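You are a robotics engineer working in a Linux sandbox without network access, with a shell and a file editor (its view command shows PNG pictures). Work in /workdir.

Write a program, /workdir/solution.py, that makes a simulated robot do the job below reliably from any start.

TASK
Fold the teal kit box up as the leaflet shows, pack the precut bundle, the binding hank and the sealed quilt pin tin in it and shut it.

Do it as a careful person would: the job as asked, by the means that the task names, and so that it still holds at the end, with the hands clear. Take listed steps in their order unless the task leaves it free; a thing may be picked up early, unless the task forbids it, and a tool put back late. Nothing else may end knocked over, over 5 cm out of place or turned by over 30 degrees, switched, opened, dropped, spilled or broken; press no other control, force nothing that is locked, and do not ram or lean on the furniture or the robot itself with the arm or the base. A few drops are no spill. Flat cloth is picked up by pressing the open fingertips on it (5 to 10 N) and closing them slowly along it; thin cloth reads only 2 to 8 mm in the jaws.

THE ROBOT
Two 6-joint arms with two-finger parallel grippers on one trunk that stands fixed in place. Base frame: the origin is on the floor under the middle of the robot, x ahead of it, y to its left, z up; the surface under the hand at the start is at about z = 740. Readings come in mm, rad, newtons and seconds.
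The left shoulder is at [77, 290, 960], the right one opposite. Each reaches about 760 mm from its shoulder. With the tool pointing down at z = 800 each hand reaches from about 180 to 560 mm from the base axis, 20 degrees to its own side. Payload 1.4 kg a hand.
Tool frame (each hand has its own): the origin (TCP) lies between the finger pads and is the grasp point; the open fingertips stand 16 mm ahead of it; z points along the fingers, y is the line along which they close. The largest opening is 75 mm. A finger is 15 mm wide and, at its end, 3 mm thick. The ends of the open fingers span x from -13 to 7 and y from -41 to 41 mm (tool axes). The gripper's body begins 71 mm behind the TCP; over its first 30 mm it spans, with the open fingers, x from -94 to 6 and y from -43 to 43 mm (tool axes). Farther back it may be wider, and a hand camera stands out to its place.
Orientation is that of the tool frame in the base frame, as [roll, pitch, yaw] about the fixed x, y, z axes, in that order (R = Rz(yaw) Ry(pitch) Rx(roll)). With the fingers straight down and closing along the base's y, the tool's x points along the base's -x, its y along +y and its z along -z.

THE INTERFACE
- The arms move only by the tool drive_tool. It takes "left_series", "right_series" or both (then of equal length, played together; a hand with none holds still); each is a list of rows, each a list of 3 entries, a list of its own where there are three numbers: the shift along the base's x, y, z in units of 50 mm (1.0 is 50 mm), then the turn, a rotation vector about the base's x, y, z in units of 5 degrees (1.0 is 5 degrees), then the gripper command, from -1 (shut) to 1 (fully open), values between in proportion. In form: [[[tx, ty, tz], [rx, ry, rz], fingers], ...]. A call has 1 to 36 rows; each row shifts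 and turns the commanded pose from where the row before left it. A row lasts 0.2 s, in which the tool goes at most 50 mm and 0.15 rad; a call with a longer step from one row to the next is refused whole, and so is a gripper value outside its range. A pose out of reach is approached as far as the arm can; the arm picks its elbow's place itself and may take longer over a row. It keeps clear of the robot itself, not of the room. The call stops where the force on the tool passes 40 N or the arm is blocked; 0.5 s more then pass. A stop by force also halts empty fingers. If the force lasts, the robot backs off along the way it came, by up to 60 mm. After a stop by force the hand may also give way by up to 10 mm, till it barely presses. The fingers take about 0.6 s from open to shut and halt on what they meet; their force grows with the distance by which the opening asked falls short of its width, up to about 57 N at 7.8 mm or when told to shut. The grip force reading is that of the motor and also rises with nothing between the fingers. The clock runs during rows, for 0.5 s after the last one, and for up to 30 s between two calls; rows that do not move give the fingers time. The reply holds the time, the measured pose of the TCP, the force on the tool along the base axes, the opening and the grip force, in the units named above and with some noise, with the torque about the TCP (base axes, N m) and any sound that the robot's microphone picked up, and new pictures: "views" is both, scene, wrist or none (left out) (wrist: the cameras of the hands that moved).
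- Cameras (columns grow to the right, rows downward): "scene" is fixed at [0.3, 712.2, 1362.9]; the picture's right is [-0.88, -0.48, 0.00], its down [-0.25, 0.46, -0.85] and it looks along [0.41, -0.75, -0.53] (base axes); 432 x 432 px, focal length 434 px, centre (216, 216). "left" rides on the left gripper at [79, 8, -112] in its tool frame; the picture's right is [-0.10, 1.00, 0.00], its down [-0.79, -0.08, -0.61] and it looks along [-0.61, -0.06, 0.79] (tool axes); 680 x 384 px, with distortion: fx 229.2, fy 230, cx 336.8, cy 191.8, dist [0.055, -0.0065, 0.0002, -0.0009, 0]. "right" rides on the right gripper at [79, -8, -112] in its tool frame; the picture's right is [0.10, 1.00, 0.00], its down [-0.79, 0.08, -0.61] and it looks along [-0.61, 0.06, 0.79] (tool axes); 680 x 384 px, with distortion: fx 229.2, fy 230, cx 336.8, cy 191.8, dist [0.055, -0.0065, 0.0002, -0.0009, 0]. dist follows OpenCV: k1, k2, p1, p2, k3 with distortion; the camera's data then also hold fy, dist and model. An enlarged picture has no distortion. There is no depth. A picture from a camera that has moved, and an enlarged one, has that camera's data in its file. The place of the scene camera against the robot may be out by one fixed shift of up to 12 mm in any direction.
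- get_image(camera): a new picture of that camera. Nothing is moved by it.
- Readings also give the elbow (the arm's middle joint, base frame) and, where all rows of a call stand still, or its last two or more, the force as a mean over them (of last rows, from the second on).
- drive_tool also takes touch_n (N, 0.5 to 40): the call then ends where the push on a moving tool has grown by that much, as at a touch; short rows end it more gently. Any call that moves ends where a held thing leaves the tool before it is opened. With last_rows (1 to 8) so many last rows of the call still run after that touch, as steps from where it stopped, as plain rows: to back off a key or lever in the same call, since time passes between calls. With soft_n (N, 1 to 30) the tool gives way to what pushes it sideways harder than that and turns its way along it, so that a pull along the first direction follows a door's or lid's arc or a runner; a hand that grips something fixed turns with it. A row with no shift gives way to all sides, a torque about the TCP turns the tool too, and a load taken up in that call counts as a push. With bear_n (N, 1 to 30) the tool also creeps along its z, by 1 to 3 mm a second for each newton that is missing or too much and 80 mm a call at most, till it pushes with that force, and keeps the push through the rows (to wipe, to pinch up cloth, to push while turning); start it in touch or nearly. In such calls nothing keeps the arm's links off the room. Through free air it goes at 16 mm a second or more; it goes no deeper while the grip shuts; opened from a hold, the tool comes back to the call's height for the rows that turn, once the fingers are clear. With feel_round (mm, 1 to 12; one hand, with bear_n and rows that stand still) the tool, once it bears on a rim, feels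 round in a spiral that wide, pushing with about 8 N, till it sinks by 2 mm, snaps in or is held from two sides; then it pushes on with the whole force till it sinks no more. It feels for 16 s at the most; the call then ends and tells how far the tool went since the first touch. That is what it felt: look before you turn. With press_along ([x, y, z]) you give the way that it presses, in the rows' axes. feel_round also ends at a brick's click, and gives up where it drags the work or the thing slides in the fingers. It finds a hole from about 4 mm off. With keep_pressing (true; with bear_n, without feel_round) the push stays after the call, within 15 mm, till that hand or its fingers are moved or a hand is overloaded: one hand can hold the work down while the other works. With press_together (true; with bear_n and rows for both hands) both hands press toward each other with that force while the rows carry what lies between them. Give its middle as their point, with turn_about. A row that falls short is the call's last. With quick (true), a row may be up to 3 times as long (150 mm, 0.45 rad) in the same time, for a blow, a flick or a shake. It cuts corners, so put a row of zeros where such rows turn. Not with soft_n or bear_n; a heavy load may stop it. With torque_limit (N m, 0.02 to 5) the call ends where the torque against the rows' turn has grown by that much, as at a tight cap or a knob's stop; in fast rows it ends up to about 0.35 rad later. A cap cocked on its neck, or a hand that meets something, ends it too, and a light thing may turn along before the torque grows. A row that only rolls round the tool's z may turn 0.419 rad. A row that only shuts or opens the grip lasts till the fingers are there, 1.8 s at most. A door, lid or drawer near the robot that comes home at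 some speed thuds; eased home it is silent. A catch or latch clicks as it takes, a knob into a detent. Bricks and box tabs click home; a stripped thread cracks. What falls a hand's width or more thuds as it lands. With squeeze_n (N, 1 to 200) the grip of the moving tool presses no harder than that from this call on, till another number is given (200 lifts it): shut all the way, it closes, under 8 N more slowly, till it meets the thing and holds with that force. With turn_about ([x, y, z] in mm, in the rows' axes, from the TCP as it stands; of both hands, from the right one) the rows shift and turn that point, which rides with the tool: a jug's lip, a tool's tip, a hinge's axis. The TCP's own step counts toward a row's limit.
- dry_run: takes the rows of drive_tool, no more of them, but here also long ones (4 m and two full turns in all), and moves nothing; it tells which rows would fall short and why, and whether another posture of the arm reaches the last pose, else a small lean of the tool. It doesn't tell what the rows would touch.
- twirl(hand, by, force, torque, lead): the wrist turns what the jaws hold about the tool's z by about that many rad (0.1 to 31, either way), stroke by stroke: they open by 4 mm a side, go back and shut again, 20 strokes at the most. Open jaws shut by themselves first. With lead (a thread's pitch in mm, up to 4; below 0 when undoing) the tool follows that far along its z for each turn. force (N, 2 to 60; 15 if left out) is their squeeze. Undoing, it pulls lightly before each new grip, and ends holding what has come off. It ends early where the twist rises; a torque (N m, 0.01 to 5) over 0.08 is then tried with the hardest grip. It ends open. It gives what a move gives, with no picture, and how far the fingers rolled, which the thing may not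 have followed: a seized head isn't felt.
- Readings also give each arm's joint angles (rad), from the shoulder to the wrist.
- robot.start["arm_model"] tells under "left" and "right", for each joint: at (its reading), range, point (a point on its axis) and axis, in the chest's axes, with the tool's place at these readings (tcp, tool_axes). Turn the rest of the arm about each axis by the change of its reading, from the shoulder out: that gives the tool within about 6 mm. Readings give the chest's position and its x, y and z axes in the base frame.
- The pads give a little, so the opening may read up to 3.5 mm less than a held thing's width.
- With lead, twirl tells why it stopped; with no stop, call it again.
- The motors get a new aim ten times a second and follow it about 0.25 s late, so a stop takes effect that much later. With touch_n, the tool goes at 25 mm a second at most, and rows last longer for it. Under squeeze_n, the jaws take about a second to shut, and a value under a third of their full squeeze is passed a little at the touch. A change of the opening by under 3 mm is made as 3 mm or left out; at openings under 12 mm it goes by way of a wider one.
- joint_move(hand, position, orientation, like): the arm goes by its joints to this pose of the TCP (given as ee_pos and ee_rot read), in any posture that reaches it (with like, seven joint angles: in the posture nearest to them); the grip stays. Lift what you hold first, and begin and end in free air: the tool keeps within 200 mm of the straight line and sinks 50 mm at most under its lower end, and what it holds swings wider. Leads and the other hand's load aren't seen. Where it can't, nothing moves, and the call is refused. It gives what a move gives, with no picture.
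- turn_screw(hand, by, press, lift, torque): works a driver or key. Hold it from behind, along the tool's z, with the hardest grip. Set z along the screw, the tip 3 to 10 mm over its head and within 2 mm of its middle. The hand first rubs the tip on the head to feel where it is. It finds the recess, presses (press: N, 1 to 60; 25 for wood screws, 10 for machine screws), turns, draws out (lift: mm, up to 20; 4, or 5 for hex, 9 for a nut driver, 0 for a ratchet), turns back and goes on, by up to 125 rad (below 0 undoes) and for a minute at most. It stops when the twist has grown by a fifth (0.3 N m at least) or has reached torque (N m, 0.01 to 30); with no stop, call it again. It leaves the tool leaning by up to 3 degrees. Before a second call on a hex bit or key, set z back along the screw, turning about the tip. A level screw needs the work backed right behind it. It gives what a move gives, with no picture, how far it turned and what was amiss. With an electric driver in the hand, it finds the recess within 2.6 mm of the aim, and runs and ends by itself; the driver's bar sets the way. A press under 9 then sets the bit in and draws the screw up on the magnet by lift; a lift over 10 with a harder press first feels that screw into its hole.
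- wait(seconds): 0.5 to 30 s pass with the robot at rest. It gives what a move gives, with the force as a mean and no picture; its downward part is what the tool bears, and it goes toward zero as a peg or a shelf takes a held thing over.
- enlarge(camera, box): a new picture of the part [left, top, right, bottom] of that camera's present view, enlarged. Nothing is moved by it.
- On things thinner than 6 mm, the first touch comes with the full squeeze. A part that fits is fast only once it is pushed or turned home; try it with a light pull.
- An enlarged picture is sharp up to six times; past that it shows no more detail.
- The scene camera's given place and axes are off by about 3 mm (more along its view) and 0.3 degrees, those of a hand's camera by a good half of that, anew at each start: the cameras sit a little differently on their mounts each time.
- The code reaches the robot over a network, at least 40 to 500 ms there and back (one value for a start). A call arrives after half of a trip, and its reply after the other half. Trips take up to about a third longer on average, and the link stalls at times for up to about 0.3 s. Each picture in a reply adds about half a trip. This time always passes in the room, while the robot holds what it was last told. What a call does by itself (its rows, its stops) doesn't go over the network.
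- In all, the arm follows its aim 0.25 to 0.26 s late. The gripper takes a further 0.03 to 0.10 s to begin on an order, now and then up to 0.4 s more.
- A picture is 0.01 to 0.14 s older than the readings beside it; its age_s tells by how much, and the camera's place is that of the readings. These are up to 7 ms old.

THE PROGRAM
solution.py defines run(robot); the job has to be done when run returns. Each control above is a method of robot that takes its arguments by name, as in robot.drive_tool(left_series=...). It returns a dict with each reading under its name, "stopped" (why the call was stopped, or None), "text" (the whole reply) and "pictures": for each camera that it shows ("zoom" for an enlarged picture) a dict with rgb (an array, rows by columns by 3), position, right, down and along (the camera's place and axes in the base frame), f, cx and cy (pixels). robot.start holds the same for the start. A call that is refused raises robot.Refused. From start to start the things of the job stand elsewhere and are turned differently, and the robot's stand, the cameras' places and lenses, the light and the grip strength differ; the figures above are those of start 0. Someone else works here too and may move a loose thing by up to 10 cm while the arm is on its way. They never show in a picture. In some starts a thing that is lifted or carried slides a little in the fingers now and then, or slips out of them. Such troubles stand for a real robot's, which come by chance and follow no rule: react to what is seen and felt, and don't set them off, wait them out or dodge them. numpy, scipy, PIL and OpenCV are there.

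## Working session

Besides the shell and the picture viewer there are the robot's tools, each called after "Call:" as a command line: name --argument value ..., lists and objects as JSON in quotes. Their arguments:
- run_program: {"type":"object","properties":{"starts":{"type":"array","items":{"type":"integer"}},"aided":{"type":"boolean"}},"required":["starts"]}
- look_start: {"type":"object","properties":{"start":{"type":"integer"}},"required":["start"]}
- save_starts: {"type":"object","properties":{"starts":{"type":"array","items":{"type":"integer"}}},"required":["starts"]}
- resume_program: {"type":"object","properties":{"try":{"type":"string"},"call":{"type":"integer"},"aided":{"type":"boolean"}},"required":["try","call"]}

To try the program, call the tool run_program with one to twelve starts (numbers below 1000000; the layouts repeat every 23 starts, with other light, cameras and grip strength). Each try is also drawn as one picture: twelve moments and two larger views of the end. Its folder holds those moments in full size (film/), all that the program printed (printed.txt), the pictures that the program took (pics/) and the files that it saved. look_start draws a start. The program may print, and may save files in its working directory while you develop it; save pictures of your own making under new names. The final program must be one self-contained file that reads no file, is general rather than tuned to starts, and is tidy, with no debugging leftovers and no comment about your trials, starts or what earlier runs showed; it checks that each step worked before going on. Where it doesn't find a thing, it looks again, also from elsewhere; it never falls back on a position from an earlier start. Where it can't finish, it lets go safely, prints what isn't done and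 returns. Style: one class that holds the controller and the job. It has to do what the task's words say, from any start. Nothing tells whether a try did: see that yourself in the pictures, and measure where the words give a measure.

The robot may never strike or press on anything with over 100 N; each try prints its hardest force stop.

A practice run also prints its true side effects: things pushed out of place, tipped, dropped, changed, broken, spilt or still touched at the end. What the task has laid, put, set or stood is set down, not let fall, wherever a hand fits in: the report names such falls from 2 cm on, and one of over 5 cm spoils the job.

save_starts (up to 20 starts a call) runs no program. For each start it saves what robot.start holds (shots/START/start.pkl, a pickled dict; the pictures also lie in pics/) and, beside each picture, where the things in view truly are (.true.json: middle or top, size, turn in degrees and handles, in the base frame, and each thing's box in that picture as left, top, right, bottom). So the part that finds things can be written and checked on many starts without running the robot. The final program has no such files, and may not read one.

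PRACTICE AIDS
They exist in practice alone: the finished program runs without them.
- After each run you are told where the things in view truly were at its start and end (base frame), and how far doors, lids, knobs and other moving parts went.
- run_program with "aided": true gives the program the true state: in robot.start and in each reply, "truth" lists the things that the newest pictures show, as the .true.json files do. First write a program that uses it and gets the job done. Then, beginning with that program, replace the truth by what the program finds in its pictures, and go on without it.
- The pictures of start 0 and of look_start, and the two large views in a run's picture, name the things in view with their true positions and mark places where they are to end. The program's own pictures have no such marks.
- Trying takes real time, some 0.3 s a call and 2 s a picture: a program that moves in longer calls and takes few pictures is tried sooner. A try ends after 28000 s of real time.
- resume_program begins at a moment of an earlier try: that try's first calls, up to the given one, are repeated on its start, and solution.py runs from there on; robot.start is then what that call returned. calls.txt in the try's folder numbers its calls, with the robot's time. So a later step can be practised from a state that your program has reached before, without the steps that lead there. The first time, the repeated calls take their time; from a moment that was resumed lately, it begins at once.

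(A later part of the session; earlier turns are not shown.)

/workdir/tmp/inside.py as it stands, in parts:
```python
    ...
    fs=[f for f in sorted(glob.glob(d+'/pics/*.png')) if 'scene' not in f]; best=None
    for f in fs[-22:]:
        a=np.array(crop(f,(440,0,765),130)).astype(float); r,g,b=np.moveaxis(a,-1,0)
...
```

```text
truly, parts that move: teal kit box right inner wall turns from 90 (shut) to 0 (open) degrees: 0 at the start, 0 to 109.5 on the way, 87.8 at the end; teal kit box right wall top turns from 90 (shut) to 0 (open) degrees: 0 at the start, 0 to 98.6 on the way, 91.5 at the end; teal kit box right outer wall turns from 90 (shut) to 0 (open) degrees: -0 at the start, -0.1 to 90.5 on the way, 89.5 at the end; teal kit box right front ear turns from 90 (shut) to 0 (open) degrees: -0 at the start, -28.2 to 162.3 on the way, 89.5 at the end; teal kit box right back ear turns from 90 (shut) to 0 (open) degrees: 0 at the start, -42.4 to 172 on the way, 89.5 at the end; teal kit box front wall turns from 90 (shut) to 0 (open) degrees: -0 at the start, -2.1 to 147.3 on the way, 89.3 at the end; teal kit box left inner wall turns from 90 (shut) to 0 (open) degrees: 0 at the start, 0 to 109.7 on the way, 91.4 at the end; teal kit box right lid wing turns from 90 (shut) to 0 (open) degrees: 0 at the start, -9 to 172 on the way, 92.9 at the end
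The box is folded, packed and shut.

start 44: the program ran to its end; ended at 1205 s after 642 calls; force stops 0; side effects: none; picture: runs/091_start44/film.png
truly, at the start (base frame, mm): teal kit box middle [434.0, -104.0, 741.0], turned -74.0 degrees; precut bundle middle [433.0, -404.0, 749.0], turned -16.0 degrees; teal kit box inside top [438.0, -103.0, 743.0], turned -74.0 degrees; binding hank middle [558.0, 278.0, 748.0], turned 111.0 degrees; sealed quilt pin tin middle [650.0, -379.0, 748.0], turned 25.0 degrees; teal kit box left front ear middle [317.0, -12.0, 741.0], turned to -0.0 degrees (shut 90.0, open 0.0); teal kit box left inner wall middle [381.0, 80.0, 741.0], turned to 0.0 degrees (shut 90.0, open 0.0); teal kit box left wall top middle [390.0, 50.0, 741.0], turned to 0.0 degrees (shut 90.0, open 0.0); teal kit box left outer wall middle [399.0, 18.0, 741.0], turned to -0.0 degrees (shut 90.0, open 0.0); teal kit box right front ear middle [384.0, -244.0, 741.0], turned to -0.0 degrees (shut 90.0, open 0.0); teal kit box front wall middle [350.0, -128.0, 741.0], turned to 0.0 degrees (shut 90.0, open 0.0); teal kit box left back ear middle [484.0, 36.0, 741.0], turned to 0.0 degrees (shut 90.0, open 0.0); teal kit box right outer wall middle [470.0, -227.0, 741.0], turned to -0.0 degrees (shut 90.0, open 0.0); teal kit box right wall top middle [479.0, -258.0, 741.0], turned to 0.0 degrees (shut 90.0, open 0.0); teal kit box right inner wall middle [487.0, -288.0, 741.0], turned to 0.0 degrees (shut 90.0, open 0.0); teal kit box back wall middle [519.0, -80.0, 741.0], turned to -0.0 degrees (shut 90.0, open 0.0)
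truly, at the end (base frame, mm): teal kit box left wall top middle [412.0, 118.0, 800.0], turned to 80.5 degrees (shut 90.0, open 0.0); teal kit box left outer wall middle [412.0, 121.0, 771.0], turned to 89.6 degrees (shut 90.0, open 0.0); teal kit box left inner wall middle [412.0, 114.0, 772.0], turned to 98.7 degrees (shut 90.0, open 0.0); teal kit box left lid wing middle [413.0, 109.0, 776.0], turned to 91.4 degrees (shut 90.0, open 0.0); teal kit box right wall top middle [421.0, -72.0, 800.0], turned to 88.0 degrees (shut 90.0, open 0.0); teal kit box right outer wall middle [421.0, -76.0, 771.0], turned to 89.5 degrees (shut 90.0, open 0.0); teal kit box right inner wall middle [421.0, -69.0, 771.0], turned to 91.3 degrees (shut 90.0, open 0.0); teal kit box lid middle [417.0, 23.0, 797.0], turned to 91.5 degrees (shut 90.0, open 0.0); teal kit box front wall middle [357.0, 20.0, 770.0], turned to 89.6 degrees (shut 90.0, open 0.0); teal kit box tuck flap middle [360.0, 20.0, 769.0], turned to 88.0 degrees (shut 90.0, open 0.0); teal kit box back wall middle [475.0, 25.0, 771.0], turned to 90.8 degrees (shut 90.0, open 0.0); folded t-shirt middle [430.0, -645.0, 771.0], turned -89.0 degrees; folded t-shirt middle [433.0, -641.0, 750.0], turned -91.0 degrees
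truly, parts that move: teal kit box left front ear turns from 90 (shut) to 0 (open) degrees: -0 at the start, -34.4 to 161.4 on the way, 89.5 at the end; teal kit box left inner wall turns from 90 (shut) to 0 (open) degrees: 0 at the start, 0 to 109.3 on the way, 98.7 at the end; teal kit box left wall top turns from 90 (shut) to 0 (open) degrees: 0 at the start, 0 to 99.2 on the way, 80.5 at the end; teal kit box left outer wall turns from 90 (shut) to 0 (open) degrees: -0 at the start, -1.5 to 90.5 on the way, 89.6 at the end; teal kit box right front ear turns from 90 (shut) to 0 (open) degrees: -0 at the start, -34.4 to 162.8 on the way, 89.5 at the end; teal kit box front wall turns from 90 (shut) to 0 (open) degrees: 0 at the start, -3.6 to 149 on the way, 89.6 at the end; teal kit box left back ear turns from 90 (shut) to 0 (open) degrees: 0 at the start, -78.3 to 172 on the way, 89.5 at the end; teal kit box right outer wall turns from 90 (shut) to 0 (open) degrees: -0 at the start, -0 to 90.4 on the way, 89.5 at the end
The box is folded, packed and shut.

start 45: the program ran to its end; ended at 1330 s after 686 calls; force stops 1, the hardest at 40 N; side effects: none; picture: runs/091_start45/film.png
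truly, at the start (base frame, mm): teal kit box middle [440.0, -160.0, 741.0], turned -67.0 degrees; precut bundle middle [583.0, -505.0, 749.0], turned 73.0 degrees; teal kit box inside top [443.0, -158.0, 743.0], turned -67.0 degrees; binding hank middle [456.0, 231.0, 748.0], turned 158.0 degrees; sealed quilt pin tin middle [321.0, -343.0, 748.0], turned -175.0 degrees; teal kit box left inner wall middle [365.0, 17.0, 741.0], turned to 0.0 degrees (shut 90.0, open 0.0); teal kit box left front ear middle [313.0, -82.0, 741.0], turned to -0.0 degrees (shut 90.0, open 0.0); teal kit box left wall top middle [377.0, -12.0, 741.0], turned to 0.0 degrees (shut 90.0, open 0.0); teal kit box left outer wall middle [390.0, -42.0, 741.0], turned to -0.0 degrees (shut 90.0, open 0.0); teal kit box right front ear middle [407.0, -305.0, 741.0], turned to -0.0 degrees (shut 90.0, open 0.0); teal kit box front wall middle [359.0, -194.0, 741.0], turned to 0.0 degrees (shut 90.0, open 0.0); teal kit box right outer wall middle [489.0, -277.0, 741.0], turned to -0.0 degrees (shut 90.0, open 0.0); teal kit box left back ear middle [472.0, -14.0, 741.0], turned to 0.0 degrees (shut 90.0, open 0.0); teal kit box right wall top middle [502.0, -307.0, 741.0], turned to 0.0 degrees (shut 90.0, open 0.0); teal kit box right inner wall middle [515.0, -336.0, 741.0], turned to 0.0 degrees (shut 90.0, open 0.0); teal kit box right back ear middle [567.0, -237.0, 741.0], turned to 0.0 degrees (shut 90.0, open 0.0)
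truly, at the end (base frame, mm): teal kit box left wall top middle [408.0, 103.0, 800.0], turned to 87.6 degrees (shut 90.0, open 0.0); teal kit box left outer wall middle [408.0, 106.0, 771.0], turned to 89.5 degrees (shut 90.0, open 0.0); teal kit box left inner wall middle [408.0, 99.0, 771.0], turned to 91.6 degrees (shut 90.0, open 0.0); teal kit box left lid wing middle [409.0, 93.0, 776.0], turned to 94.1 degrees (shut 90.0, open 0.0); teal kit box right wall top middle [417.0, -87.0, 800.0], turned to 87.8 degrees (shut 90.0, open 0.0); teal kit box right outer wall middle [417.0, -91.0, 771.0], turned to 89.5 degrees (shut 90.0, open 0.0); teal kit box right inner wall middle [417.0, -84.0, 771.0], turned to 91.5 degrees (shut 90.0, open 0.0); teal kit box right lid wing middle [417.0, -78.0, 776.0], turned to 93.2 degrees (shut 90.0, open 0.0); teal kit box lid middle [413.0, 8.0, 797.0], turned to 91.5 degrees (shut 90.0, open 0.0); teal kit box front wall middle [353.0, 5.0, 770.0], turned to 89.3 degrees (shut 90.0, open 0.0); teal kit box tuck flap middle [357.0, 5.0, 769.0], turned to 88.0 degrees (shut 90.0, open 0.0); teal kit box back wall middle [471.0, 10.0, 771.0], turned to 90.8 degrees (shut 90.0, open 0.0); folded t-shirt middle [430.0, -695.0, 771.0], turned -89.0 degrees; folded t-shirt middle [433.0, -691.0, 750.0], turned -91.0 degrees
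truly, parts that move: teal kit box left inner wall turns from 90 (shut) to 0 (open) degrees: 0 at the start, 0 to 109.1 on the way, 91.6 at the end; teal kit box left front ear turns from 90 (shut) to 0 (open) degrees: -0 at the start, -29.1 to 162.2 on the way, 89.5 at the end; teal kit box left wall top turns from 90 (shut) to 0 (open) degrees: 0 at the start, -0.1 to 99.5 on the way, 87.6 at the end; teal kit box left outer wall turns from 90 (shut) to 0 (open) degrees: -0 at the start, -1.4 to 90.5 on the way, 89.5 at the end; teal kit box right front ear turns from 90 (shut) to 0 (open) degrees: -0 at the start, -29.1 to 161.8 on the way, 89.5 at the end; teal kit box front wall turns from 90 (shut) to 0 (open) degrees: 0 at the start, -2.7 to 147.5 on the way, 89.3 at the end; teal kit box right outer wall turns from 90 (shut) to 0 (open) degrees: -0 at the start, -0 to 90.5 on the way, 89.5 at the end; teal kit box left back ear turns from 90 (shut) to 0 (open) degrees: 0 at the start, -78.9 to 172 on the way, 89.5 at the end
The box is folded, packed and shut.

start 49: the program ran to its end; ended at 1393 s after 714 calls; force stops 0; side effects: none; picture: runs/091_start49/film.png
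truly, at the start (base frame, mm): teal kit box middle [492.0, -56.0, 741.0], turned -29.0 degrees; precut bundle middle [455.0, -296.0, 749.0], turned -27.0 degrees; teal kit box inside top [494.0, -52.0, 743.0], turned -29.0 degrees; binding hank middle [398.0, 295.0, 748.0], turned 54.0 degrees; sealed quilt pin tin middle [573.0, -385.0, 748.0], turned 86.0 degrees; teal kit box left inner wall middle [324.0, 37.0, 741.0], turned to -0.0 degrees (shut 90.0, open 0.0); teal kit box left wall top middle [352.0, 21.0, 741.0], turned to -0.0 degrees (shut 90.0, open 0.0); teal kit box left back ear middle [428.0, 79.0, 741.0], turned to 0.0 degrees (shut 90.0, open 0.0); teal kit box left outer wall middle [380.0, 6.0, 741.0], turned to -0.0 degrees (shut 90.0, open 0.0); teal kit box left front ear middle [344.0, -73.0, 741.0], turned to -0.0 degrees (shut 90.0, open 0.0); teal kit box front wall middle [450.0, -132.0, 741.0], turned to 0.0 degrees (shut 90.0, open 0.0); teal kit box left lid wing middle [482.0, 151.0, 741.0], turned to 0.0 degrees (shut 90.0, open 0.0); teal kit box back wall middle [535.0, 22.0, 741.0], turned to -0.0 degrees (shut 90.0, open 0.0); teal kit box right front ear middle [557.0, -190.0, 741.0], turned to -0.0 degrees (shut 90.0, open 0.0); teal kit box lid middle [576.0, 97.0, 741.0], turned to -0.0 degrees (shut 90.0, open 0.0); teal kit box tuck flap middle [616.0, 170.0, 741.0], turned to -0.0 degrees (shut 90.0, open 0.0)
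truly, at the end (base frame, mm): teal kit box left wall top middle [410.0, 112.0, 800.0], turned to 88.2 degrees (shut 90.0, open 0.0); teal kit box left outer wall middle [410.0, 116.0, 771.0], turned to 89.5 degrees (shut 90.0, open 0.0); teal kit box left inner wall middle [411.0, 108.0, 771.0], turned to 91.1 degrees (shut 90.0, open 0.0); teal kit box left lid wing middle [411.0, 103.0, 776.0], turned to 93.2 degrees (shut 90.0, open 0.0); teal kit box right wall top middle [424.0, -78.0, 800.0], turned to 88.3 degrees (shut 90.0, open 0.0); teal kit box right outer wall middle [425.0, -81.0, 771.0], turned to 89.5 degrees (shut 90.0, open 0.0); teal kit box right inner wall middle [424.0, -74.0, 771.0], turned to 91.0 degrees (shut 90.0, open 0.0); teal kit box lid middle [418.0, 17.0, 797.0], turned to 91.4 degrees (shut 90.0, open 0.0); teal kit box front wall middle [358.0, 13.0, 770.0], turned to 89.3 degrees (shut 90.0, open 0.0); teal kit box tuck flap middle [361.0, 13.0, 769.0], turned to 88.1 degrees (shut 90.0, open 0.0); teal kit box back wall middle [476.0, 22.0, 771.0], turned to 90.9 degrees (shut 90.0, open 0.0)
truly, parts that move: teal kit box left inner wall turns from 90 (shut) to 0 (open) degrees: -0 at the start, -0 to 109.7 on the way, 91.1 at the end; teal kit box left wall top turns from 90 (shut) to 0 (open) degrees: -0 at the start, -0 to 99.5 on the way, 88.2 at the end; teal kit box left back ear turns from 90 (shut) to 0 (open) degrees: 0 at the start, -77.3 to 172 on the way, 89.5 at the end; teal kit box left outer wall turns from 90 (shut) to 0 (open) degrees: -0 at the start, -1.3 to 90.5 on the way, 89.5 at the end; teal kit box left front ear turns from 90 (shut) to 0 (open) degrees: -0 at the start, -20.5 to 162.7 on the way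, 89.5 at the end; teal kit box front wall turns from 90 (shut) to 0 (open) degrees: 0 at the start, -3.2 to 144.1 on the way, 89.3 at the end; teal kit box left lid wing turns from 90 (shut) to 0 (open) degrees: 0 at the start, -5.1 to 172 on the way, 93.2 at the end; teal kit box back wall turns from 90 (shut) to 0 (open) degrees: -0 at the start, -1 to 160.9 on the way, 90.9 at the end
While trying to start the front and the back wall: the lid is not between the fingers.
The box is folded, packed and shut.
```

```bash
cd /workdir && cmp solution.py solution_091.py && cmp solution.py runs/091_start28/solution.py && echo "final file = file that ran 091"; rm -f tmp/a.png; sed -i 's/for f in fs\[-22:\]:/for f in fs[-22:-3]:/' tmp/inside.py && python3 tmp/inside.py 091 && ls -la tmp/a.png; cat runs/091_start38/printed.txt runs/091_start49/printed.txt
```

```text
final file = file that ran 091
-rw-r--r-- 1 agent agent 2029071 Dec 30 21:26 tmp/a.png
While trying to pack the pin tin: a move was cut short (stopped in row 1 (right hand): the held thing left the tool; the commanded pose is now the measured one).
The box is folded, packed and shut.
While trying to start the front and the back wall: the lid is not between the fingers.
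The box is folded, packed and shut.
```

View /workdir/tmp/a.png

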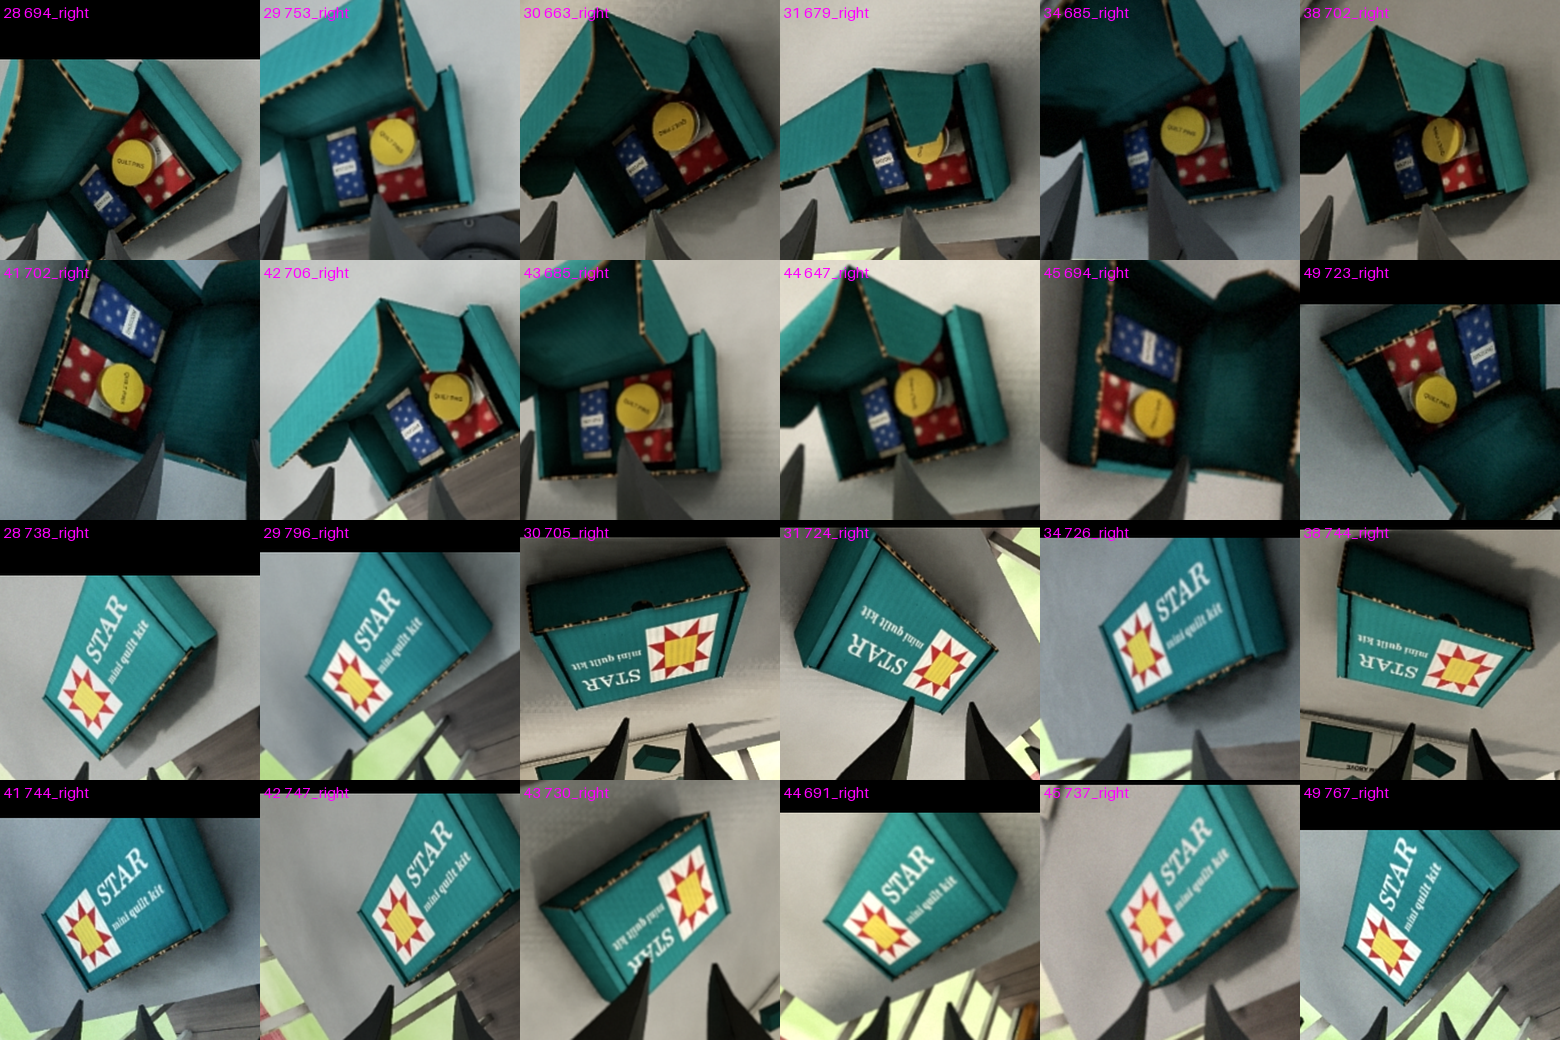

